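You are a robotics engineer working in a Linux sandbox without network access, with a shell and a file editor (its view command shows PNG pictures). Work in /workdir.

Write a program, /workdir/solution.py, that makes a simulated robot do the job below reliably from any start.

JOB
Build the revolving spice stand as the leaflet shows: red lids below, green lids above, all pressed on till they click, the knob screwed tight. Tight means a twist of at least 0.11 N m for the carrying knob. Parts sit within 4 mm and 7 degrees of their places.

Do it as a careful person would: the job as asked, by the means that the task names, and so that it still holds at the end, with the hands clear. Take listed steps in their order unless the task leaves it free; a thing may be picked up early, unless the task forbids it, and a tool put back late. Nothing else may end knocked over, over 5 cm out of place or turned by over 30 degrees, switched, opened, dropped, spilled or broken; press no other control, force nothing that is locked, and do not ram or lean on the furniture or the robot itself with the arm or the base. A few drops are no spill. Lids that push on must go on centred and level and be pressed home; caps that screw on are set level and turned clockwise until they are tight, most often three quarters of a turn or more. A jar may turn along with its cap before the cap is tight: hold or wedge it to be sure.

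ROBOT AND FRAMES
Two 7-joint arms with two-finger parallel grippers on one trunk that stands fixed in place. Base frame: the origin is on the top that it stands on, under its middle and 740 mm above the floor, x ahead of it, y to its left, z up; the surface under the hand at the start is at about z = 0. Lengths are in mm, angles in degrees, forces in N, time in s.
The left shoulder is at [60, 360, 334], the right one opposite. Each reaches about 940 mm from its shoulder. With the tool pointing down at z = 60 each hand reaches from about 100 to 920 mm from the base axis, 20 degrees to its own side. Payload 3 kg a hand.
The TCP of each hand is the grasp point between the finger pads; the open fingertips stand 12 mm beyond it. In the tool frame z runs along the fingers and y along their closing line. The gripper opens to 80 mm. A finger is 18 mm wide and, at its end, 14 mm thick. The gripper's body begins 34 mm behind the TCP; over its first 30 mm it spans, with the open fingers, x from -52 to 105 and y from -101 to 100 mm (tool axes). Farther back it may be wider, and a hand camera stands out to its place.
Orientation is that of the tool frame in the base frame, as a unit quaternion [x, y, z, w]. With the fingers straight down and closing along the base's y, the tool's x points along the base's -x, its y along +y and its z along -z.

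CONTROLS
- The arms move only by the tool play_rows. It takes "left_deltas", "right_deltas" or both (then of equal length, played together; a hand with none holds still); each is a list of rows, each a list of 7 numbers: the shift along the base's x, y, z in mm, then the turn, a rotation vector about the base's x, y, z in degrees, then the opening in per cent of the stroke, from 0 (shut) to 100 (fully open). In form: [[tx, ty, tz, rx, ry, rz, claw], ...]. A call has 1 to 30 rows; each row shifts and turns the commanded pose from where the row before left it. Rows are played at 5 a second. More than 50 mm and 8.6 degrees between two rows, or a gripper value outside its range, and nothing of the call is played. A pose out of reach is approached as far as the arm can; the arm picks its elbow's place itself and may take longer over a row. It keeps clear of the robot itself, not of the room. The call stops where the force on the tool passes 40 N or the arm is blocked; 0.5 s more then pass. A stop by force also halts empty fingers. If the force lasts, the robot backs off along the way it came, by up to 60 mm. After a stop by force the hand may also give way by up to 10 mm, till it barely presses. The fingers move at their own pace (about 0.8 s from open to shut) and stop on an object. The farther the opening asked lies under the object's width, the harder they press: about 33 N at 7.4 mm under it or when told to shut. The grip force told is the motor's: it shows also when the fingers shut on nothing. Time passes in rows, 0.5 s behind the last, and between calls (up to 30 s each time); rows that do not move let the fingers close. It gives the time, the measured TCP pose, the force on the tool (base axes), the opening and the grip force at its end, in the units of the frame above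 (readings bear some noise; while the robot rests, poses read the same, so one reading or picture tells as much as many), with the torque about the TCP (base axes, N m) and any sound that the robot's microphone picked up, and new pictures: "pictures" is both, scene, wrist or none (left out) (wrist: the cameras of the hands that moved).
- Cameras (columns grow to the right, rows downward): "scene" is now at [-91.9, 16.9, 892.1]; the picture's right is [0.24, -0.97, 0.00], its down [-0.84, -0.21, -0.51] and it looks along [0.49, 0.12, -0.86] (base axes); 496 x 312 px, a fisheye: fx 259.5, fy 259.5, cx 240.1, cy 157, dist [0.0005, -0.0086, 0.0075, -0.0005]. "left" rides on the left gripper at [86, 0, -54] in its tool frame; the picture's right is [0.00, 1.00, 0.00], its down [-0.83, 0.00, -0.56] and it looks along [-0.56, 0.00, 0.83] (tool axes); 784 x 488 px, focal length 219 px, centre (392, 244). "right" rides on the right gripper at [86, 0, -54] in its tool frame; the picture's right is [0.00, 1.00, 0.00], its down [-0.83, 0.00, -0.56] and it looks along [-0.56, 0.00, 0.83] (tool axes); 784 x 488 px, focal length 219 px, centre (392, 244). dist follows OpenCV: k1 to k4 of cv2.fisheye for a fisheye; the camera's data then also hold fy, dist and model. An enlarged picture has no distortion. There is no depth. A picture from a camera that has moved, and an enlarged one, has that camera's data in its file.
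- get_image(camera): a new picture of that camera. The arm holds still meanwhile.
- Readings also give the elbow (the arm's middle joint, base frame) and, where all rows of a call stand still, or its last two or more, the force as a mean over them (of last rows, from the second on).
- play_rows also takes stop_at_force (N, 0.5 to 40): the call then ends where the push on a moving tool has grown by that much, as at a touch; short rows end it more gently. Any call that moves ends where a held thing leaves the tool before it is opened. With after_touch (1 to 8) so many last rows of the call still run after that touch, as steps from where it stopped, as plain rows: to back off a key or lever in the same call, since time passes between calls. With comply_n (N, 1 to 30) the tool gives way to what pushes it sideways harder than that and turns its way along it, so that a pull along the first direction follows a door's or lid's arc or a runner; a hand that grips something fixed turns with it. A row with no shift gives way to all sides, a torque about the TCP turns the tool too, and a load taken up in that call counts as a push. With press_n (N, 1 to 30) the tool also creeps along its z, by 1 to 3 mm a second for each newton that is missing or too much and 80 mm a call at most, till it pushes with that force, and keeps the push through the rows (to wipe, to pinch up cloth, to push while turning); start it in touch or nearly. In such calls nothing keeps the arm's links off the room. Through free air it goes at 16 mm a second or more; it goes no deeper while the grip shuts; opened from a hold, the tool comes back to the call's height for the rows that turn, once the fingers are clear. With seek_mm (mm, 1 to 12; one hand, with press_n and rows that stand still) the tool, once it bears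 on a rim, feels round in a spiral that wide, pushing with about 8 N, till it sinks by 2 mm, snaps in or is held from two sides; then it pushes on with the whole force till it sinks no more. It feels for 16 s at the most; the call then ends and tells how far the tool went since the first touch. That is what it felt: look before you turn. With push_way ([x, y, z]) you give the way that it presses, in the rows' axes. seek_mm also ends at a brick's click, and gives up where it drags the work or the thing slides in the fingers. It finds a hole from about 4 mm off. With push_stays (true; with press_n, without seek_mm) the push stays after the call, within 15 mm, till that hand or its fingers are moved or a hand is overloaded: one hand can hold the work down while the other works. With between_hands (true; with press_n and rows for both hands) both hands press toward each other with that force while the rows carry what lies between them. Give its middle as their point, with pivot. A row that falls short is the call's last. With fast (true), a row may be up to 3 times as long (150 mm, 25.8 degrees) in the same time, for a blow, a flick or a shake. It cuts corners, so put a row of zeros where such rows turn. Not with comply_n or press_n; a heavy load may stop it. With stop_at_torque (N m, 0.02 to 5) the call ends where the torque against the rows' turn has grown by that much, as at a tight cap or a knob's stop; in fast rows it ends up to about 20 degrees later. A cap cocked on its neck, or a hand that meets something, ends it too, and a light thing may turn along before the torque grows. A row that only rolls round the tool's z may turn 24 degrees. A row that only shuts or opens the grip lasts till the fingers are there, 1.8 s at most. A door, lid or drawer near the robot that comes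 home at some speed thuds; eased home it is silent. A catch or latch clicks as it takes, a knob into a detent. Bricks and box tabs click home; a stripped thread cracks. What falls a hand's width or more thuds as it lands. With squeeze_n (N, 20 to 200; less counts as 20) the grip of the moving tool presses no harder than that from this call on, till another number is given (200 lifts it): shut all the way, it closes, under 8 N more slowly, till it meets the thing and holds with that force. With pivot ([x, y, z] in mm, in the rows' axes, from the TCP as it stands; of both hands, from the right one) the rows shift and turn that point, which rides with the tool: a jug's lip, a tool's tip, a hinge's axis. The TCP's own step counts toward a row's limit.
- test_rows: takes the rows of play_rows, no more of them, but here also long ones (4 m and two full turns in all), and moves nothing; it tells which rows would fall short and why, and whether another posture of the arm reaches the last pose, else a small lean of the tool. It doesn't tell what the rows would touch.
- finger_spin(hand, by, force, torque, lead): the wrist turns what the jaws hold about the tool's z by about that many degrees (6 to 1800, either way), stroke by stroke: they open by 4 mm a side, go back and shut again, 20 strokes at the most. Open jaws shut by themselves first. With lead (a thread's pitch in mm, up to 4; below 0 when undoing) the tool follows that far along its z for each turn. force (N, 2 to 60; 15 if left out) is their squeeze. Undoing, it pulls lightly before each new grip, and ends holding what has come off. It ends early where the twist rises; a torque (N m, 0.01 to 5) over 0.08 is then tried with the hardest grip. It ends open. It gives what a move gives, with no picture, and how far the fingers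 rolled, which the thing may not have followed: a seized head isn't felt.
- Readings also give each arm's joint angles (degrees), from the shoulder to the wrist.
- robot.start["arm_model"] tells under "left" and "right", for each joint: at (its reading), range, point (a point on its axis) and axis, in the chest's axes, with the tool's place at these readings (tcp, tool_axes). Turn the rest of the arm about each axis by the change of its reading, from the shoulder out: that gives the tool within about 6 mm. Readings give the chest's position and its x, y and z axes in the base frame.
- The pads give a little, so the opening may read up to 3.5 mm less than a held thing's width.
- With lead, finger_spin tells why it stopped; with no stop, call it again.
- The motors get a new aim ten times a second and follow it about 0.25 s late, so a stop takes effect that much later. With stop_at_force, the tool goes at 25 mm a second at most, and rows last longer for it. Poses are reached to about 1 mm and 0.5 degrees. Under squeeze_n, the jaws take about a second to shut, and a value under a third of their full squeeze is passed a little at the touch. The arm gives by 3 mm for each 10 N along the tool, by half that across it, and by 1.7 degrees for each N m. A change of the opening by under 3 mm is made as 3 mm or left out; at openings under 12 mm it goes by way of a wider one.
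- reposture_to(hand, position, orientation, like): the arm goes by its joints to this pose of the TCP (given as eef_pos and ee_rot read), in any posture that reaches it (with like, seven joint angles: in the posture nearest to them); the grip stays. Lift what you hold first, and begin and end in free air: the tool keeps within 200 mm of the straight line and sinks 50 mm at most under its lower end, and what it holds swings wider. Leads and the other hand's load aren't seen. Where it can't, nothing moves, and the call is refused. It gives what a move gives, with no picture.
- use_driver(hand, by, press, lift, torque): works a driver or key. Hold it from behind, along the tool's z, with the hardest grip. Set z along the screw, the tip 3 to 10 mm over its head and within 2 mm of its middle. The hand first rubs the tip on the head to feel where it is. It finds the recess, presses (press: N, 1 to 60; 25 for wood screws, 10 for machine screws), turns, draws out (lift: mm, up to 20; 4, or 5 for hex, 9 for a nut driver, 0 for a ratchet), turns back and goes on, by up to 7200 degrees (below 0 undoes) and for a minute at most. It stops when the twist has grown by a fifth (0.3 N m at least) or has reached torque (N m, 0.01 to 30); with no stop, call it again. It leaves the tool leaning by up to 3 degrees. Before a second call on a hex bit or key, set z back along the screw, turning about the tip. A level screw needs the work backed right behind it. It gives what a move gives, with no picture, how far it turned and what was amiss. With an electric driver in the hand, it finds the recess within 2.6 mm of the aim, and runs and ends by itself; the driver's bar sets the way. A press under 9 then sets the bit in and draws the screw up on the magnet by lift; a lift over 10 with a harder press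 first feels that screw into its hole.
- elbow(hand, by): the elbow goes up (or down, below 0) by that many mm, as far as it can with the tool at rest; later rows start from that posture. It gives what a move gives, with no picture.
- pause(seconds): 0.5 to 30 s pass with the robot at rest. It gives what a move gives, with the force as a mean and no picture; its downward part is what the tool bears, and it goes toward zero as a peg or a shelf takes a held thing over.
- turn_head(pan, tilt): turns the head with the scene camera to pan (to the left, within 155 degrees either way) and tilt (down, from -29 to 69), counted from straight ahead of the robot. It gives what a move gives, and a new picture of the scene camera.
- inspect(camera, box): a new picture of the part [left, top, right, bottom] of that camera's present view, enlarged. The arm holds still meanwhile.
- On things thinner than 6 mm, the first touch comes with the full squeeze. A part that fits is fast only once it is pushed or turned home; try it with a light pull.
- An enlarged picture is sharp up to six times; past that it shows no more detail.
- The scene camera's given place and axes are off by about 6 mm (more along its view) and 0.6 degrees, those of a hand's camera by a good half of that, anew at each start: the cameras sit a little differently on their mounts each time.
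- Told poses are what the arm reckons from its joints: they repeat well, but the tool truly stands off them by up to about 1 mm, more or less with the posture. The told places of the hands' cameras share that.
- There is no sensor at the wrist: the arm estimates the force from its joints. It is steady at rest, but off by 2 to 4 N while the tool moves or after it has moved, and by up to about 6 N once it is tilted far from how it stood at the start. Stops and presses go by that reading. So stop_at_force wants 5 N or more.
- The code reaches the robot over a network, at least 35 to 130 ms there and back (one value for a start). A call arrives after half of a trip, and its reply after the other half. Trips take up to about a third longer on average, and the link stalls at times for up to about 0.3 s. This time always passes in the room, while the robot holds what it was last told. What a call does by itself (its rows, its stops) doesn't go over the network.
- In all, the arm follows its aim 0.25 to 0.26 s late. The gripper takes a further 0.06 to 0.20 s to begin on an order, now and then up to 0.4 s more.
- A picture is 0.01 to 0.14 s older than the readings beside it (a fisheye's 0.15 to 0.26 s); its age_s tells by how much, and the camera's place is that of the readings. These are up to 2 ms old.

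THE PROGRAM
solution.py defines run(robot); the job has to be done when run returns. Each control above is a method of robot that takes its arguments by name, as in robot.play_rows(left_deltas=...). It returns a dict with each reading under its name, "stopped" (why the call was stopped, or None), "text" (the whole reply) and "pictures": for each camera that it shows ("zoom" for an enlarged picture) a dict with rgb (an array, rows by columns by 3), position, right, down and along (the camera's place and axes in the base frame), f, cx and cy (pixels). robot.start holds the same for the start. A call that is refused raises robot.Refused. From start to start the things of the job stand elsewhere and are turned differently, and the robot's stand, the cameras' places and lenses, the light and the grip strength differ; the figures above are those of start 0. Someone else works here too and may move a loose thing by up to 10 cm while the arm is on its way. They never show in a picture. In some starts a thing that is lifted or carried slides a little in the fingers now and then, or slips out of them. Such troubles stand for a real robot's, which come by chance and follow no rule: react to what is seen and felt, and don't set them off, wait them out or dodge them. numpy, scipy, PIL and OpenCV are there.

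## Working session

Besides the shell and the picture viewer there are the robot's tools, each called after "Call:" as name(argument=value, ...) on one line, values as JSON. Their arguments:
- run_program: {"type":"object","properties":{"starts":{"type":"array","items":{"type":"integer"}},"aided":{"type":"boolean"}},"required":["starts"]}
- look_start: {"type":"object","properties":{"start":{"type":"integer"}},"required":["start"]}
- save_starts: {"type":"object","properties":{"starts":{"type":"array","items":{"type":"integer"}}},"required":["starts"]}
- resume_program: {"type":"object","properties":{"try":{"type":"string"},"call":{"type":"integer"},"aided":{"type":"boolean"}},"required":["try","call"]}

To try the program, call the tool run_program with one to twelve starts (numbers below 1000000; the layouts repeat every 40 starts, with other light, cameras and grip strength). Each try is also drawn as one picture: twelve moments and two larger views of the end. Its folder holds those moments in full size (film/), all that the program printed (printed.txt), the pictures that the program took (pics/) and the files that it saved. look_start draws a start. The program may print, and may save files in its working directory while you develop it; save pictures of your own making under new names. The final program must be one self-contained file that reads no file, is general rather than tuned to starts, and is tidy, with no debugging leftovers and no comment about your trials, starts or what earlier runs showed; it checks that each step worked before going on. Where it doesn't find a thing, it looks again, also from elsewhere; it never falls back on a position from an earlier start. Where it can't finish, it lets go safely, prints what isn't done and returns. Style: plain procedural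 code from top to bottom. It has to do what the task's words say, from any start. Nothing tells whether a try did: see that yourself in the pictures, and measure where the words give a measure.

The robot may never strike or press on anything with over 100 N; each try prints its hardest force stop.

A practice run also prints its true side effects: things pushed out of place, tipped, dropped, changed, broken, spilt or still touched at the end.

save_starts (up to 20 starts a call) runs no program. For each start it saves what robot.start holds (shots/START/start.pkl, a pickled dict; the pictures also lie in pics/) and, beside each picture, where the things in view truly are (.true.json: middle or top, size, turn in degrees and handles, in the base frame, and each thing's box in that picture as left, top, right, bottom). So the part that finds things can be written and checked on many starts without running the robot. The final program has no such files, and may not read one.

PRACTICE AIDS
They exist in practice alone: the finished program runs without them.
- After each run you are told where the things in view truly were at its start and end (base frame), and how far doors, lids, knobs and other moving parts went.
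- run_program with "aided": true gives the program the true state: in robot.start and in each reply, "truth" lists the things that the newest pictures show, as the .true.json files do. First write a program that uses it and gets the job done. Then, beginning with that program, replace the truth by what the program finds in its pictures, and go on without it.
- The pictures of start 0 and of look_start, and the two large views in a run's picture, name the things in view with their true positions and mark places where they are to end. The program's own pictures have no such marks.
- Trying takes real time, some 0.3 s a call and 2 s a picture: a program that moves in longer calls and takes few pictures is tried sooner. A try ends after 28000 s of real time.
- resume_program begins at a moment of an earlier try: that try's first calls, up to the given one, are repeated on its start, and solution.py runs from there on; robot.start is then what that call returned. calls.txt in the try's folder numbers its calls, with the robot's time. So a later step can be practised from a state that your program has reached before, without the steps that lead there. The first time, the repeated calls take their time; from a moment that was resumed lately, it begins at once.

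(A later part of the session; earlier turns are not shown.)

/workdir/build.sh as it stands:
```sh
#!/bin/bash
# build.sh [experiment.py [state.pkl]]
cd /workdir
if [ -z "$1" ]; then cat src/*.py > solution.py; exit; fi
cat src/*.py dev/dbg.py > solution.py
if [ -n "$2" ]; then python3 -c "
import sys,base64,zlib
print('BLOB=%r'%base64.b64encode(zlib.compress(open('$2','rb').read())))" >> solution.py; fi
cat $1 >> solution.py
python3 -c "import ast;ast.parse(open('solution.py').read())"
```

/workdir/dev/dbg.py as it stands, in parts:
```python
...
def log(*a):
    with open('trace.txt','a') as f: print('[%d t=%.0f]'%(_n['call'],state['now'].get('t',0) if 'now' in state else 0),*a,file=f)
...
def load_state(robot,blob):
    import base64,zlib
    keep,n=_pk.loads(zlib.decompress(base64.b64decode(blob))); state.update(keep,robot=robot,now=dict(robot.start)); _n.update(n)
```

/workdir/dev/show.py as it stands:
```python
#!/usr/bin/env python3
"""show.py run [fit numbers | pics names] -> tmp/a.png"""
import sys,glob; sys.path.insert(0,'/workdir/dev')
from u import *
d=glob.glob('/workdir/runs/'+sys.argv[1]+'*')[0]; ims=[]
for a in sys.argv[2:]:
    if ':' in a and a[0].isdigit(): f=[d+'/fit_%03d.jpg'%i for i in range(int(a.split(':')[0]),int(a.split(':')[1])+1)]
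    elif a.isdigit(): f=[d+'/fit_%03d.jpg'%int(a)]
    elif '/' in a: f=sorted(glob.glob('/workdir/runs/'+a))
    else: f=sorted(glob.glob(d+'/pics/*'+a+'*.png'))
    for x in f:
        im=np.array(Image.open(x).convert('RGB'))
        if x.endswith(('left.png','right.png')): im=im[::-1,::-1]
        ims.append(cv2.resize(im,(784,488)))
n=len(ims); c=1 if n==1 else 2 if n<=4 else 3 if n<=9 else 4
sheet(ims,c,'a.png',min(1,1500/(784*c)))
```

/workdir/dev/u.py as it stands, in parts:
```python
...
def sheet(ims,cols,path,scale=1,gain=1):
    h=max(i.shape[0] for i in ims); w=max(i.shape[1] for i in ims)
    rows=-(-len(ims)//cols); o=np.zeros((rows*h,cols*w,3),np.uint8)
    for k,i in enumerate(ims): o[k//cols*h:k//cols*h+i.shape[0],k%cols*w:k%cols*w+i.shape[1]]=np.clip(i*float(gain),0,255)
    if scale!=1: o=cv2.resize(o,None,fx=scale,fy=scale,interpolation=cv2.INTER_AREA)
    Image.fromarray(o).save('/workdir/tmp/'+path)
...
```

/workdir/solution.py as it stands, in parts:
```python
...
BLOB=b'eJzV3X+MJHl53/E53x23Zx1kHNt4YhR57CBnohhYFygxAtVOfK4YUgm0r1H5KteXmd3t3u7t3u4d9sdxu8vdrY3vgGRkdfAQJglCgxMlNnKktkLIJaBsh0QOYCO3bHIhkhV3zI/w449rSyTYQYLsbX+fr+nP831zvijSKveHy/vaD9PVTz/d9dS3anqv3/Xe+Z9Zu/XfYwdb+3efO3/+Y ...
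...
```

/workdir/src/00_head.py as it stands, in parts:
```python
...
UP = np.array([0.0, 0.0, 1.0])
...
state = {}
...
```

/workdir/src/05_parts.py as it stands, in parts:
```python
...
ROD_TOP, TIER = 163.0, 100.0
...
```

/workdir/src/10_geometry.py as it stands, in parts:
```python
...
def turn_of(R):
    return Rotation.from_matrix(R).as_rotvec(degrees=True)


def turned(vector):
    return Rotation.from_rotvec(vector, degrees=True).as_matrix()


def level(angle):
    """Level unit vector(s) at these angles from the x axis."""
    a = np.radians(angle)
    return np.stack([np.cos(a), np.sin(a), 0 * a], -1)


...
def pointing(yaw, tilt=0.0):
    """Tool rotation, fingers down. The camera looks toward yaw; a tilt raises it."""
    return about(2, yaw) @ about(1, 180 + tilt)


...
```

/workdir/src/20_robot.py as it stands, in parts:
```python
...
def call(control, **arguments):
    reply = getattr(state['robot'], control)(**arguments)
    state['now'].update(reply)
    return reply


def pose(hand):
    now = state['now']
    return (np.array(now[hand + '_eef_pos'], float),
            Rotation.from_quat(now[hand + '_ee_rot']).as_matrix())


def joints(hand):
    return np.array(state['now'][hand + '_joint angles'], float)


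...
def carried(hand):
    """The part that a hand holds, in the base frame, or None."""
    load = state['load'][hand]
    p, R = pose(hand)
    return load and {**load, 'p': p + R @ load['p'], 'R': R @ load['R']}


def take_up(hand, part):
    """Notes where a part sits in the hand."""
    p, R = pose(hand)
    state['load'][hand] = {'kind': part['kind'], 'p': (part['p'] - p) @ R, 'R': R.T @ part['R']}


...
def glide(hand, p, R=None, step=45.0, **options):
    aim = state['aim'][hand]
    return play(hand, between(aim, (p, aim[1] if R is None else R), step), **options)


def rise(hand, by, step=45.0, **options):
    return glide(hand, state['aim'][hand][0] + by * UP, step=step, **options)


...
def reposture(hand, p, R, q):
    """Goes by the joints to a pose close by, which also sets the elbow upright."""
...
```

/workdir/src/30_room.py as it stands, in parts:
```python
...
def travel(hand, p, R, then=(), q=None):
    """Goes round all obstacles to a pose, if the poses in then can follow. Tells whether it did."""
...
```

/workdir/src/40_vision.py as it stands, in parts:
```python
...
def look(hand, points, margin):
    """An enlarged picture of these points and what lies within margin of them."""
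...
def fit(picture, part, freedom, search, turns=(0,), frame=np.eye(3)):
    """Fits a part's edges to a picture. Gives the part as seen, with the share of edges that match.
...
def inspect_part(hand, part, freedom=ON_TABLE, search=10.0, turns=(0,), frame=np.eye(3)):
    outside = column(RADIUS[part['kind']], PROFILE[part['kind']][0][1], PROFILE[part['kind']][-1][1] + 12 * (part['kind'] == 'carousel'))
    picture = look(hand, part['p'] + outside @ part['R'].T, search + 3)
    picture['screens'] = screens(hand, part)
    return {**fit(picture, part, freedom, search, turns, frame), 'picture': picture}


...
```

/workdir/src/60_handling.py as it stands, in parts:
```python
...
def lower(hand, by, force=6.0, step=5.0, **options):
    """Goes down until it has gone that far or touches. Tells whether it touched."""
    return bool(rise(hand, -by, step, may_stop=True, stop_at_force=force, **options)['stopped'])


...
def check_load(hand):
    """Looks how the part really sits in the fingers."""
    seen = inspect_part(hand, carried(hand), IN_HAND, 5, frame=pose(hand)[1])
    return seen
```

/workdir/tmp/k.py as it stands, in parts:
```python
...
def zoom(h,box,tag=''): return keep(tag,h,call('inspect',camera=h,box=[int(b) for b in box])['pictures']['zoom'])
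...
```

View /workdir/tmp/a.png

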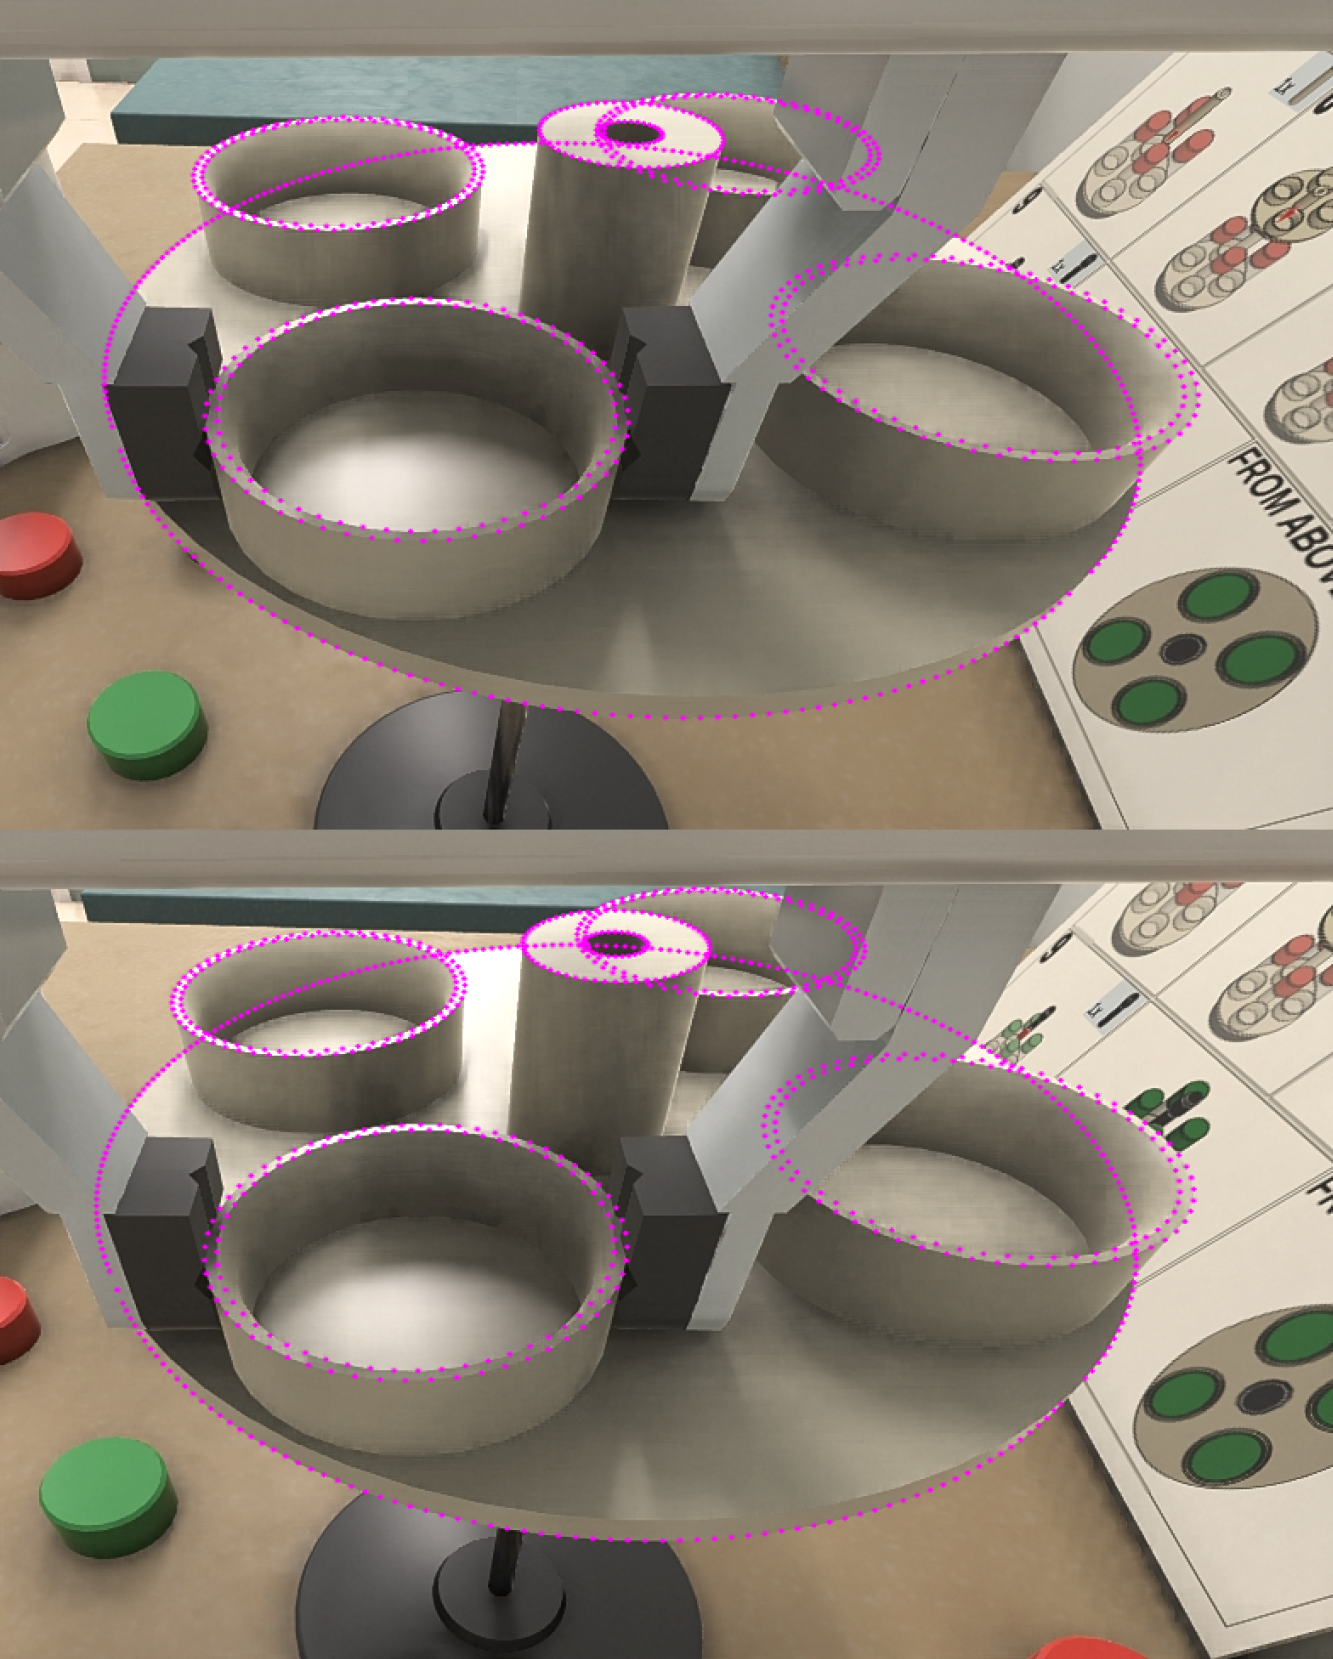

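```bash
cd /workdir; cat > dev/e7.py <<'E'
def err(hand,tag):
    p,R=pose(hand); a=state['aim'][hand]; l=state['load'][hand]['p']
    log('E',tag,'dp',p-a[0],'dR',turn_of(R@a[1].T),'hub',p+R@l-a[0]-a[1]@l,'F',state['now'][hand+'_ft_force'],'T',state['now'][hand+'_ft_torque'])
def run(robot):
    load_state(robot,BLOB); hand='right'
    rise(hand,40); err(hand,'up')
    for i in range(3): call('pause',seconds=1); err(hand,'pause')
    for i in range(8): lower(hand,5,12); err(hand,'down5')
    for i in range(2): call('pause',seconds=1); err(hand,'pause')
    for k in range(2):
        rise(hand,40); err(hand,'up')
        for i in range(3): lower(hand,15,12); err(hand,'down15')
        rise(hand,5)
    rise(hand,40); err(hand,'up')
    for i in range(3): rise(hand,-15); err(hand,'fast15')
    for d in ([.5,0,0],[.5,0,0],[.5,0,0],[.5,0,0],[0,.5,0],[0,.5,0],[0,.5,0],[0,.5,0]):
        glide(hand,state['aim'][hand][0]+d); err(hand,str(d))
    rise(hand,40); err(hand,'up')
    for i in range(8):
        a=state['aim'][hand]; reposture(hand,a[0]-5*UP,a[1],joints(hand)); err(hand,'repost')
E
./build.sh dev/e7.py runs/010_start2/over.pkl
```

```text
(no output)
```

Call:
resume_program(try="010_start2", call=101)

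```text
start 2: the program ran to its end; ended at 163 s after 45 calls; force stops 0; side effects: spice tier1 is still touched; picture: runs/012_start2/film.png
truly, at the start (base frame, mm): spice stand foot middle [359.0, 66.0, 81.0], turned -9.0 degrees; jar carousel middle [483.0, 268.0, 15.0], turned -89.0 degrees; spice jar middle [222.0, 469.0, 34.0], turned -95.0 degrees; spice jar middle [348.0, 210.0, 34.0], turned 175.0 degrees; spice jar middle [306.0, 346.0, 34.0], turned 166.0 degrees; spice jar middle [497.0, 461.0, 34.0], turned -19.0 degrees; jar carousel middle [659.0, -108.0, 15.0], turned -109.0 degrees; spice jar middle [493.0, -170.0, 34.0], turned -64.0 degrees; spice jar middle [333.0, -414.0, 34.0], turned 71.0 degrees; spice jar middle [516.0, -342.0, 34.0], turned 128.0 degrees; spice jar middle [450.0, -436.0, 34.0], turned 79.0 degrees; spacer tube middle [553.0, 401.0, 35.0], turned -120.0 degrees; jar lid middle [544.0, 42.0, 9.0], turned -7.0 degrees; jar lid middle [100.0, 37.0, 9.0], turned 68.0 degrees; jar lid middle [126.0, 199.0, 9.0], turned -4.0 degrees; jar lid middle [292.0, -188.0, 9.0], turned -68.0 degrees
truly, at the end (base frame, mm): spice stand foot middle [359.0, 66.0, 81.0], turned -9.0 degrees; jar carousel middle [483.0, 268.0, 15.0], turned -89.0 degrees; spice jar middle [348.0, 210.0, 34.0], turned 175.0 degrees; spice jar middle [306.0, 346.0, 34.0], turned 166.0 degrees; spice jar middle [497.0, 461.0, 34.0], turned -19.0 degrees; jar carousel middle [361.0, 68.0, 202.0], turned -74.0 degrees; spice jar middle [493.0, -170.0, 34.0], turned -64.0 degrees; spice jar middle [333.0, -414.0, 34.0], turned 71.0 degrees; spice jar middle [516.0, -342.0, 34.0], turned 128.0 degrees; spice jar middle [450.0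, -436.0, 34.0], turned 79.0 degrees; spacer tube middle [553.0, 401.0, 35.0], turned -120.0 degrees; jar lid middle [544.0, 42.0, 9.0], turned -7.0 degrees; jar lid middle [100.0, 37.0, 9.0], turned 68.0 degrees; jar lid middle [126.0, 199.0, 9.0], turned -4.0 degrees; jar lid middle [292.0, -188.0, 9.0], turned -68.0 degrees; jar lid middle [447.0, -253.0, 9.0], turned 95.0 degrees
```

```bash
cd /workdir; grep ' E ' runs/012*/trace.txt | cut -d']' -f2-
```

```text
 E up dp [-0.5  -0.23  0.2 ] dR [ 0.01 -0.16 -0.06] hub [-0.4  -0.26  0.28] F [2.5, -0.9, -0.3] T [0.02, 0.28, -0.03]
 E pause dp [-0.4  -0.13  0.1 ] dR [ 0.01 -0.16 -0.06] hub [-0.3  -0.16  0.18] F [2.6, -0.9, -0.4] T [0.03, 0.29, -0.03]
 E pause dp [-0.4  -0.13  0.1 ] dR [ 0.01 -0.16 -0.06] hub [-0.3  -0.16  0.18] F [2.7, -0.9, -0.3] T [0.03, 0.3, -0.02]
 E pause dp [-0.4  -0.13  0.1 ] dR [ 0.01 -0.16 -0.06] hub [-0.3  -0.16  0.18] F [2.6, -0.9, -0.3] T [0.02, 0.29, -0.02]
 E down5 dp [-0.5   0.17  0.1 ] dR [ 0.01 -0.16 -0.06] hub [-0.4   0.14  0.18] F [1.2, -0.5, 0.6] T [0.03, 0.17, 0.24]
 E down5 dp [-0.4  -0.03  0.1 ] dR [ 0.01 -0.16 -0.06] hub [-0.3  -0.06  0.18] F [1.3, -2.3, -0.5] T [0.33, 0.16, 0.22]
 E down5 dp [-0.3   0.07 -0.3 ] dR [ 0.01 -0.16 -0.06] hub [-0.2   0.04 -0.22] F [2.5, -1.5, -0.6] T [0.15, 0.43, 0.18]
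 E down5 dp [-0.3  -0.03  0.1 ] dR [ 0.01 -0.16 -0.06] hub [-0.2  -0.06  0.18] F [2.0, -1.5, 0.6] T [0.09, 0.39, 0.26]
 E down5 dp [-0.4  -0.03  0.3 ] dR [ 0.17 -0.15 -0.06] hub [-0.31 -0.01  0.51] F [1.6, -0.7, 0.6] T [0.11, 0.19, 0.19]
 E down5 dp [-0.4  -0.03  0.  ] dR [ 0.01 -0.16 -0.06] hub [-0.3  -0.06  0.08] F [1.3, -1.0, -0.3] T [0.16, 0.28, 0.16]
 E down5 dp [-0.3  -0.03  0.4 ] dR [ 0.01 -0.16 -0.06] hub [-0.2  -0.06  0.48] F [1.7, -1.8, 0.0] T [0.1, 0.29, 0.18]
 E down5 dp [-0.6   0.17 -0.6 ] dR [ 0.01 -0.16 -0.06] hub [-0.5   0.14 -0.52] F [1.1, -1.8, -1.3] T [0.14, 0.16, 0.12]
 E pause dp [-0.6   0.17 -0.5 ] dR [ 0.01 -0.16 -0.06] hub [-0.5   0.14 -0.42] F [0.9, -1.7, -1.2] T [0.14, 0.15, 0.12]
 E pause dp [-0.6   0.17 -0.5 ] dR [ 0.01 -0.16 -0.06] hub [-0.5   0.14 -0.42] F [1.1, -1.6, -1.2] T [0.13, 0.16, 0.12]
 E up dp [-0.6  -0.43 -0.2 ] dR [ 0.01 -0.16 -0.06] hub [-0.5  -0.46 -0.12] F [2.0, -1.5, -1.1] T [0.13, 0.41, 0.18]
 E down15 dp [-0.5  -0.33 -0.1 ] dR [ 0.01 -0.16 -0.06] hub [-0.4  -0.36 -0.02] F [1.8, -2.1, -1.5] T [0.17, 0.21, 0.25]
 E down15 dp [-0.1  -0.23 -0.2 ] dR [ 0.01 -0.16 -0.06] hub [-0.   -0.26 -0.12] F [1.0, -0.7, -0.3] T [0.09, 0.14, 0.16]
 E down15 dp [ 0.1  -0.23  0.  ] dR [ 0.01 -0.16 -0.06] hub [ 0.2  -0.26  0.08] F [0.5, -1.1, -0.8] T [0.22, 0.2, 0.36]
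 E up dp [-0.1  -0.63 -0.1 ] dR [ 0.01 -0.16 -0.22] hub [ 0.13 -0.74 -0.02] F [1.7, -1.3, -1.6] T [0.32, 0.2, 0.19]
 E down15 dp [-0.1  -0.43 -0.5 ] dR [ 0.01 -0.16 -0.06] hub [-0.   -0.46 -0.42] F [1.5, -0.3, -0.2] T [0.03, 0.35, 0.25]
 E down15 dp [-0.1  -0.73  0.1 ] dR [ 0.01 -0.16 -0.06] hub [-0.   -0.76  0.18] F [0.6, -0.4, -1.1] T [-0.05, 0.15, 0.13]
 E down15 dp [ 0.2  -0.83  0.  ] dR [ 0.01 -0.16 -0.06] hub [ 0.3  -0.86  0.08] F [1.0, 0.3, -2.0] T [-0.18, 0.3, 0.22]
 E up dp [-0.3  -0.53  0.3 ] dR [ 0.08 -0.08 -0.22] hub [-0.1  -0.61  0.41] F [0.8, -2.2, -0.6] T [0.34, 0.08, 0.0]
 E fast15 dp [-0.5  -0.03  0.2 ] dR [ 0.01 -0.16 -0.06] hub [-0.4  -0.06  0.28] F [2.1, -0.8, -0.5] T [0.02, 0.29, 0.18]
 E fast15 dp [-0.3  -0.03  0.  ] dR [ 0.01 -0.16 -0.06] hub [-0.2  -0.06  0.08] F [1.4, 0.8, -0.6] T [-0.16, 0.17, 0.19]
 E fast15 dp [-0.3   0.17  0.1 ] dR [ 0.01 -0.16 -0.06] hub [-0.2   0.14  0.18] F [1.5, -0.1, -0.9] T [-0.13, 0.21, 0.3]
 E [0.5, 0, 0] dp [-0.3  -0.43  0.  ] dR [ 0.08 -0.08 -0.06] hub [-0.23 -0.44  0.11] F [1.0, -0.4, -0.8] T [-0.03, 0.02, 0.28]
 E [0.5, 0, 0] dp [ 0.2  -0.03  0.3 ] dR [ 0.01 -0.16 -0.06] hub [ 0.3  -0.06  0.38] F [1.8, -0.1, -0.3] T [-0.05, 0.34, 0.15]
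 E [0.5, 0, 0] dp [-0.4  -0.03  0.2 ] dR [ 0.01 -0.16 -0.06] hub [-0.3  -0.06  0.28] F [1.9, -0.2, -0.4] T [-0.04, 0.34, 0.15]
 E [0.5, 0, 0] dp [ 0.2   0.27 -0.4 ] dR [ 0.01 -0.16 -0.06] hub [ 0.3   0.24 -0.32] F [2.1, -0.4, -0.6] T [0.03, 0.46, -0.01]
 E [0, 0.5, 0] dp [ 0.2  -0.23 -0.2 ] dR [ 0.01 -0.16 -0.06] hub [ 0.3  -0.26 -0.12] F [2.1, -0.4, -0.6] T [0.04, 0.46, -0.01]
 E [0, 0.5, 0] dp [ 0.2  -0.73 -0.2 ] dR [ 0.01 -0.16 -0.06] hub [ 0.3  -0.76 -0.12] F [2.2, -0.3, -0.6] T [0.03, 0.47, -0.01]
 E [0, 0.5, 0] dp [-0.3  -0.33 -0.3 ] dR [ 0.01 -0.16 -0.06] hub [-0.2  -0.36 -0.22] F [1.5, -0.4, -0.7] T [0.05, 0.42, 0.12]
 E [0, 0.5, 0] dp [-0.3  -0.83 -0.3 ] dR [ 0.01 -0.16 -0.06] hub [-0.2  -0.86 -0.22] F [1.5, -0.1, -0.8] T [0.04, 0.43, 0.14]
 E up dp [-0.3  -0.13 -0.6 ] dR [ 0.01 -0.16 -0.06] hub [-0.2  -0.16 -0.52] F [1.7, 0.6, -2.2] T [-0.15, 0.26, 0.07]
 E repost dp [-0.6  -0.33 -0.3 ] dR [ 0.01 -0.16 -0.06] hub [-0.5  -0.36 -0.22] F [0.6, -0.1, -1.9] T [-0.06, 0.21, 0.17]
 E repost dp [-0.4  -0.03 -0.2 ] dR [ 0.01 -0.16 -0.06] hub [-0.3  -0.06 -0.12] F [0.9, 0.0, -2.2] T [0.1, 0.22, 0.21]
 E repost dp [-0.6  -0.13  0.3 ] dR [ 0.01 -0.16 -0.06] hub [-0.5  -0.16  0.38] F [0.2, -0.1, -2.0] T [0.08, 0.1, 0.26]
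 E repost dp [ 0.2  -0.03 -0.4 ] dR [ 0.01 -0.16 -0.06] hub [ 0.3  -0.06 -0.32] F [0.8, 1.0, -1.4] T [0.01, 0.16, 0.28]
 E repost dp [ 0.1  -0.23  0.1 ] dR [ 0.01 -0.16 -0.06] hub [ 0.2  -0.26  0.18] F [1.1, 0.3, -1.3] T [0.06, 0.23, 0.18]
 E repost dp [ 0.1  -0.03  0.  ] dR [ 0.01 -0.16 -0.06] hub [ 0.2  -0.06  0.08] F [1.3, -1.2, -1.4] T [0.05, 0.45, 0.34]
 E repost dp [ 0.1  -0.03 -0.1 ] dR [ 0.01 -0.16 -0.06] hub [ 0.2  -0.06 -0.02] F [1.7, -0.6, -1.8] T [-0.13, 0.37, 0.09]
 E repost dp [0.   0.07 0.  ] dR [ 0.01 -0.16 -0.06] hub [0.1  0.04 0.08] F [0.5, -0.3, -1.9] T [0.04, 0.2, 0.2]
```

```bash
cd /workdir; cat > dev/e7.py <<'E'
def err(hand,tag):
    p,R=pose(hand); a=state['aim'][hand]; l=state['load'][hand]['p']
    log('E',tag,'z %.1f'%(p+R@l)[2],'dp',p-a[0],'dR',turn_of(R@a[1].T),'hub',p+R@l-a[0]-a[1]@l,'F',state['now'][hand+'_ft_force'],'T',state['now'][hand+'_ft_torque'])
def run(robot):
    load_state(robot,BLOB); hand='right'
    foot=[p for p in state['loose'] if p['kind']=='foot'][0]
    s=check_load(hand); take_up(hand,s); f=inspect_part(hand,foot)
    load=state['load'][hand]
    axis=f['p']*[1,1,0]
    R=state['aim'][hand][1]
    glide(hand,axis+(ROD_TOP+3)*UP-R@load['p'],R,step=15); err(hand,'start')
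    for yaw in (-70,-90,-50,-110):
        if travel('left',axis-190*level(yaw)+140*UP,pointing(yaw,35)): break
    for i in range(12):
        look('left',np.array([axis+150*UP]*3),35)
        s=inspect_part(hand,carried(hand),(3,3,3,3,3,3),2,frame=pose(hand)[1]); take_up(hand,s); log('E lean',s['R'][:2,2]*57.3,s['p']-axis,'%.2f'%s['match']); state['load'][hand]['p0']=0
        rise(hand,-1.5 if i<8 else -4); 
        keep=state['load'][hand]; state['load'][hand]=load; err(hand,'down'); state['load'][hand]=keep
E
./build.sh dev/e7.py runs/010_start2/over.pkl
```

```text
(no output)
```

Call:
resume_program(try="010_start2", call=101)

```text
start 2: the program ran to its end; ended at 141 s after 42 calls; force stops 0; side effects: spice tier1 is still touched; picture: runs/013_start2/film.png
truly, at the start (base frame, mm): spice stand foot middle [359.0, 66.0, 81.0], turned -9.0 degrees; jar carousel middle [483.0, 268.0, 15.0], turned -89.0 degrees; spice jar middle [222.0, 469.0, 34.0], turned -95.0 degrees; spice jar middle [348.0, 210.0, 34.0], turned 175.0 degrees; spice jar middle [306.0, 346.0, 34.0], turned 166.0 degrees; spice jar middle [497.0, 461.0, 34.0], turned -19.0 degrees; jar carousel middle [659.0, -108.0, 15.0], turned -109.0 degrees; spice jar middle [493.0, -170.0, 34.0], turned -64.0 degrees; spice jar middle [333.0, -414.0, 34.0], turned 71.0 degrees; spice jar middle [516.0, -342.0, 34.0], turned 128.0 degrees; spice jar middle [450.0, -436.0, 34.0], turned 79.0 degrees; spacer tube middle [553.0, 401.0, 35.0], turned -120.0 degrees; jar lid middle [544.0, 42.0, 9.0], turned -7.0 degrees; jar lid middle [100.0, 37.0, 9.0], turned 68.0 degrees; jar lid middle [126.0, 199.0, 9.0], turned -4.0 degrees; jar lid middle [292.0, -188.0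, 9.0], turned -68.0 degrees
truly, at the end (base frame, mm): spice stand foot middle [359.0, 66.0, 81.0], turned -9.0 degrees; jar carousel middle [483.0, 268.0, 15.0], turned -89.0 degrees; spice jar middle [222.0, 469.0, 34.0], turned -95.0 degrees; spice jar middle [348.0, 210.0, 34.0], turned 175.0 degrees; spice jar middle [306.0, 346.0, 34.0], turned 166.0 degrees; jar carousel middle [359.0, 67.0, 153.0], turned -74.0 degrees; spice jar middle [493.0, -170.0, 34.0], turned -64.0 degrees; spice jar middle [333.0, -414.0, 34.0], turned 71.0 degrees; spice jar middle [516.0, -342.0, 34.0], turned 128.0 degrees; spice jar middle [450.0, -436.0, 34.0], turned 79.0 degrees; spacer tube middle [553.0, 401.0, 35.0], turned -120.0 degrees; jar lid middle [544.0, 42.0, 9.0], turned -7.0 degrees; jar lid middle [100.0, 37.0, 9.0], turned 68.0 degrees; jar lid middle [126.0, 199.0, 9.0], turned -4.0 degrees; jar lid middle [292.0, -188.0, 9.0], turned -68.0 degrees; jar lid middle [447.0, -253.0, 9.0], turned 95.0 degrees
```

```bash
cd /workdir; grep ' E ' runs/013*/trace.txt | cut -d']' -f2-; cat > /tmp/s.py <<'E'
import sys; sys.path.insert(0,'/workdir/dev')
from u import *
f=sorted(glob.glob('/workdir/runs/013_start2/pics/*zoom.png'))[2::2]
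sheet([np.array(Image.open(x).convert('RGB'))[::-1,::-1] for x in f[::2]],3,'a.png',.6)
E
python3 /tmp/s.py
```

```text
 E start z 165.8 dp [-0.28 -0.38 -0.27] dR [ 0.01 -0.16 -0.06] hub [-0.19 -0.4  -0.18] F [0.9, -1.7, -1.1] T [0.23, 0.27, 0.31]
 E lean [0.05 0.15] [ -0.08  -0.32 166.4 ] 0.51
 E down z 164.7 dp [-0.28 -0.38  0.13] dR [ 0.01 -0.16 -0.06] hub [-0.19 -0.4   0.22] F [1.4, -1.3, -0.8] T [-0.06, 0.22, 0.16]
 E lean [0.07 0.16] [ -0.41  -0.73 164.84] 0.54
 E down z 163.2 dp [-0.28 -0.68  0.13] dR [ 0.01 -0.16 -0.06] hub [-0.19 -0.7   0.22] F [1.3, -1.1, -1.7] T [0.07, 0.3, 0.08]
 E lean [0.05 0.16] [ -0.21  -0.54 163.45] 0.53
 E down z 161.2 dp [-0.38 -0.48 -0.37] dR [ 0.01 -0.16 -0.06] hub [-0.29 -0.5  -0.28] F [1.8, -1.3, -1.5] T [0.21, 0.36, 0.19]
 E lean [0.06 0.16] [ -0.11  -0.42 161.46] 0.52
 E down z 159.9 dp [-0.18 -0.48 -0.17] dR [ 0.01 -0.16 -0.06] hub [-0.09 -0.5  -0.08] F [0.9, -0.4, -1.9] T [-0.06, 0.3, 0.29]
 E lean [0.07 0.2 ] [ -0.11  -0.65 159.88] 0.53
 E down z 158.3 dp [-0.18 -0.58 -0.27] dR [ 0.01 -0.16 -0.06] hub [-0.09 -0.6  -0.18] F [0.7, -1.1, -2.6] T [-0.03, 0.34, 0.25]
 E lean [0.04 0.19] [ -0.16  -0.53 158.69] 0.52
 E down z 156.9 dp [-0.28 -0.68 -0.17] dR [ 0.01 -0.16 -0.06] hub [-0.19 -0.7  -0.08] F [1.4, -1.3, -2.2] T [-0.01, 0.41, 0.35]
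 E lean [0.07 0.19] [ -0.37  -0.63 157.2 ] 0.50
 E down z 155.7 dp [-0.18 -0.68  0.13] dR [ 0.01 -0.16 -0.06] hub [-0.09 -0.7   0.22] F [1.4, -1.6, -1.3] T [-0.04, 0.36, 0.27]
 E lean [0.05 0.2 ] [ -0.27  -0.8  155.8 ] 0.51
 E down z 154.3 dp [-0.48 -0.28  0.23] dR [ 0.01 -0.16 -0.06] hub [-0.39 -0.3   0.32] F [1.5, -1.8, -2.0] T [-0.01, 0.26, 0.23]
 E lean [0.02 0.22] [ -0.3   -0.22 154.37] 0.50
 E down z 150.6 dp [-0.18 -0.18  0.43] dR [ 0.17 -0.15 -0.06] hub [-0.09 -0.15  0.64] F [0.9, -1.7, -2.1] T [0.24, 0.18, 0.17]
 E lean [0.02 0.19] [ -0.16  -0.17 150.32] 0.50
 E down z 145.7 dp [-0.38 -0.28 -0.37] dR [ 0.01 -0.16 -0.06] hub [-0.29 -0.3  -0.28] F [1.0, -1.9, -2.1] T [0.13, 0.39, 0.41]
 E lean [0.03 0.25] [ -0.2   -0.03 145.83] 0.50
 E down z 141.7 dp [-0.18 -0.18 -0.37] dR [ 0.01 -0.16 -0.06] hub [-0.09 -0.2  -0.28] F [0.5, -0.8, -0.2] T [0.03, 0.27, 0.28]
 E lean [0.04 0.24] [ -0.06  -0.03 141.96] 0.51
 E down z 138.3 dp [-0.18 -0.28  0.13] dR [ 0.17 -0.15 -0.06] hub [-0.09 -0.25  0.34] F [0.7, -1.2, -0.6] T [0.27, 0.27, 0.36]
```

View /workdir/tmp/a.png

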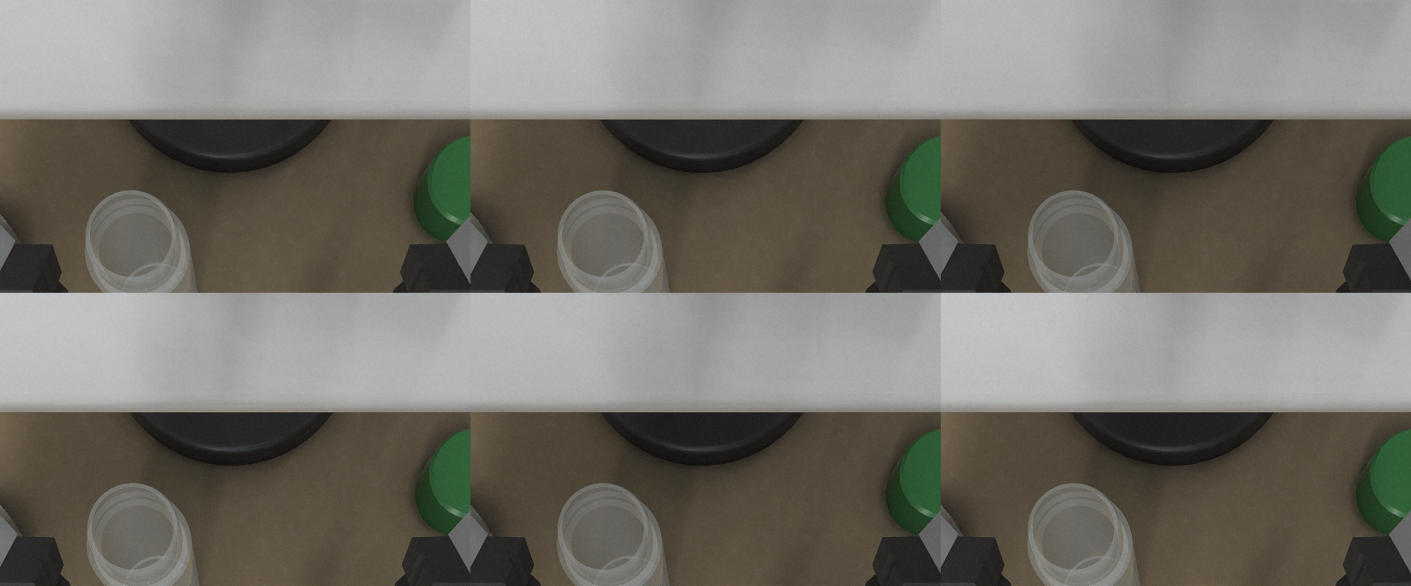

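```bash
cd /workdir; cat > dev/e7.py <<'E'
def run(robot):
    load_state(robot,BLOB); hand='right'
    foot=[p for p in state['loose'] if p['kind']=='foot'][0]
    s=check_load(hand); take_up(hand,s); f=inspect_part(hand,foot)
    axis=f['p']*[1,1,0]
    R=state['aim'][hand][1]
    for back in (80,60):
        glide(hand,axis+200*UP-R@[back,0,0],R)
        inspect_part(hand,foot); inspect_part(hand,{**f,'kind':'rod','p':axis},(2,2,.3,.001,.001,.001),2)
    axis=np.array([359.9,66,0])
    for d in ([0,0],[.7,0],[-.7,0],[0,.7],[0,-.7],[1.3,0],[-1.3,0],[0,1.3],[0,-1.3],[2,0],[-2,0],[0,2],[0,-2]):
        load=state['load'][hand]
        Rl=load['R'][:,2]; up=R@Rl; R=turned(np.degrees(np.cross(up,UP)))@R
        glide(hand,axis+[*d,0]+(ROD_TOP+8)*UP-R@load['p'],R,step=25)
        rise(hand,-6); c0=carried(hand)['p']; F0=np.array(state['now'][hand+'_ft_force'])
        rise(hand,-5,1.5); lag=pose(hand)[0]-state['aim'][hand][0]; F=np.array(state['now'][hand+'_ft_force'])
        s=inspect_part(hand,carried(hand),(3,3,3,3,3,3),2,frame=pose(hand)[1]); s=fit(s['picture'],s,(3,3,3,3,3,3),.1,frame=pose(hand)[1])
        rise(hand,11)
        s2=inspect_part(hand,carried(hand),(3,3,3,3,3,3),2,frame=pose(hand)[1]); s2=fit(s2['picture'],s2,(3,3,3,3,3,3),.1,frame=pose(hand)[1]); take_up(hand,s2)
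        log('E',d,'before',(c0-axis)[:2],'lag',lag,'dF',F-F0,'lean',s['R'][:2,2]*57.3,'hub',s['p']-axis,'%.2f'%s['match'],'after',s2['R'][:2,2]*57.3,'%.2f'%s2['match'])
    rise(hand,20); inspect_part(hand,foot)
E
./build.sh dev/e7.py runs/010_start2/over.pkl
```

```text
(no output)
```

Call:
resume_program(try="010_start2", call=101)

```text
start 2: the program ran to its end; ended at 179 s after 88 calls; force stops 0; side effects: spice tier1 is still touched; picture: runs/014_start2/film.png
truly, at the start (base frame, mm): spice stand foot middle [359.0, 66.0, 81.0], turned -9.0 degrees; jar carousel middle [483.0, 268.0, 15.0], turned -89.0 degrees; spice jar middle [222.0, 469.0, 34.0], turned -95.0 degrees; spice jar middle [348.0, 210.0, 34.0], turned 175.0 degrees; spice jar middle [306.0, 346.0, 34.0], turned 166.0 degrees; spice jar middle [497.0, 461.0, 34.0], turned -19.0 degrees; jar carousel middle [659.0, -108.0, 15.0], turned -109.0 degrees; spice jar middle [493.0, -170.0, 34.0], turned -64.0 degrees; spice jar middle [333.0, -414.0, 34.0], turned 71.0 degrees; spice jar middle [516.0, -342.0, 34.0], turned 128.0 degrees; spice jar middle [450.0, -436.0, 34.0], turned 79.0 degrees; spacer tube middle [553.0, 401.0, 35.0], turned -120.0 degrees; jar lid middle [544.0, 42.0, 9.0], turned -7.0 degrees; jar lid middle [100.0, 37.0, 9.0], turned 68.0 degrees; jar lid middle [126.0, 199.0, 9.0], turned -4.0 degrees; jar lid middle [292.0, -188.0, 9.0], turned -68.0 degrees
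truly, at the end (base frame, mm): spice stand foot middle [359.0, 66.0, 81.0], turned -9.0 degrees; jar carousel middle [483.0, 268.0, 15.0], turned -89.0 degrees; spice jar middle [348.0, 210.0, 34.0], turned 175.0 degrees; spice jar middle [306.0, 346.0, 34.0], turned 166.0 degrees; spice jar middle [497.0, 461.0, 34.0], turned -19.0 degrees; jar carousel middle [359.0, 64.0, 209.0], turned -74.0 degrees; spice jar middle [493.0, -170.0, 34.0], turned -64.0 degrees; spice jar middle [333.0, -414.0, 34.0], turned 71.0 degrees; spice jar middle [516.0, -342.0, 34.0], turned 128.0 degrees; spice jar middle [450.0, -436.0, 34.0], turned 79.0 degrees; spacer tube middle [553.0, 401.0, 35.0], turned -120.0 degrees; jar lid middle [544.0, 42.0, 9.0], turned -7.0 degrees; jar lid middle [100.0, 37.0, 9.0], turned 68.0 degrees; jar lid middle [126.0, 199.0, 9.0], turned -4.0 degrees; jar lid middle [292.0, -188.0, 9.0], turned -68.0 degrees; jar lid middle [447.0, -253.0, 9.0], turned 95.0 degrees
```

```bash
cd /workdir; grep -E ' E |foot|rod' runs/014*/trace.txt | cut -d']' -f2-; dev/show.py 014 15:18
```

```text
 fit 14 foot match 0.65 p [359.84  66.28  -0.36] moved [-0.16  0.28 -0.36] turn [0.   0.   0.09]
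 fit 15 foot match 0.98 p [359.59  66.26  -0.86] moved [-0.41  0.26 -0.86] turn [-0.    0.    7.71]
 fit 16 rod match 1.00 p [359.61  65.9    0.08] moved [-0.24 -0.37  0.08] turn [ 0. -0. -0.]
 fit 17 foot match 0.96 p [359.65  66.33  -0.71] moved [-0.35  0.33 -0.71] turn [-0.   0.   7.6]
 fit 18 rod match 0.87 p [359.71  65.77   0.1 ] moved [-0.14 -0.5   0.1 ] turn [ 0. -0. -0.]
 E [0, 0] before [-0.14 -0.14] lag [-0.06 -0.08 -0.16] dF [ 0.5 -0.7  1.6] lean [0.05 0.16] hub [  0.08  -0.23 159.62] 0.54 after [0.05 0.17] 0.55
 E [0.7, 0] before [ 0.43 -0.12] lag [-0.39 -0.15 -0.51] dF [-0.1 -0.9  1.6] lean [0.06 0.22] hub [  0.15  -0.26 159.37] 0.54 after [0.03 0.21] 0.54
 E [-0.7, 0] before [-0.84 -0.54] lag [ 0.13 -0.35  0.68] dF [-0.3 -0.7  0.3] lean [0.03 0.24] hub [ -0.64  -0.44 160.66] 0.56 after [0.02 0.27] 0.53
 E [0, 0.7] before [-0.15  0.15] lag [-0.09 -0.34  0.38] dF [-1.1  0.1  1.7] lean [0.04 0.3 ] hub [  0.09  -0.15 159.92] 0.55 after [0.03 0.3 ] 0.55
 E [0, -0.7] before [-0.39 -0.95] lag [-0.43 -0.13  1.09] dF [-0.7 -0.5 -0.9] lean [0.01 0.31] hub [ -0.17  -0.4  160.92] 0.54 after [0.   0.33] 0.54
 E [1.3, 0] before [ 0.83 -0.23] lag [-0.62  0.1   1.31] dF [0.6 0.3 0. ] lean [0.01 0.37] hub [  0.63  -0.55 160.79] 0.54 after [-0.    0.38] 0.55
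 E [-1.3, 0] before [-1.3 -0.3] lag [-0.39 -0.21  1.12] dF [-0.2 -1.1  0. ] lean [0.13 0.03] hub [ -1.17  -0.18 161.34] 0.54 after [0.12 0.01] 0.54
 E [0, 1.3] before [-0.29  0.81] lag [-0.15 -0.51  1.54] dF [0.1 0.6 0.8] lean [0.12 0.08] hub [  0.21   0.73 161.49] 0.54 after [0.11 0.08] 0.54
 E [0, -1.3] before [-0.77 -1.78] lag [-0.26 -0.21  1.89] dF [-0.4 -0.7 -0.4] lean [0.13 0.12] hub [ -0.35  -1.67 161.49] 0.53 after [0.12 0.12] 0.54
 E [2, 0] before [ 1.86 -0.17] lag [-0.15 -0.1   1.93] dF [0.4 0.3 0.5] lean [0.1  0.14] hub [  1.76  -0.36 161.66] 0.53 after [0.09 0.15] 0.55
 E [-2, 0] before [-2.15 -0.36] lag [ 0.05 -0.07  2.01] dF [-1.7  0.6 -0.4] lean [0.1  0.22] hub [ -2.38  -0.42 161.8 ] 0.54 after [0.09 0.22] 0.55
 E [0, 2] before [-0.11  1.78] lag [-0.    0.3   2.43] dF [-0.3  0.6  0.2] lean [0.07 0.24] hub [  0.09   1.92 162.39] 0.54 after [0.06 0.23] 0.53
 E [0, -2] before [-0.27 -2.44] lag [-0.44 -0.75  2.66] dF [-0.3  1.  -0.1] lean [-0.17 -0.16] hub [ -0.44  -2.92 163.  ] 0.53 after [-0.18 -0.19] 0.52
 fit 71 foot match 0.71 p [359.67  66.11  -0.32] moved [-0.33  0.11 -0.32] turn [ 0.    0.   -0.88]
```

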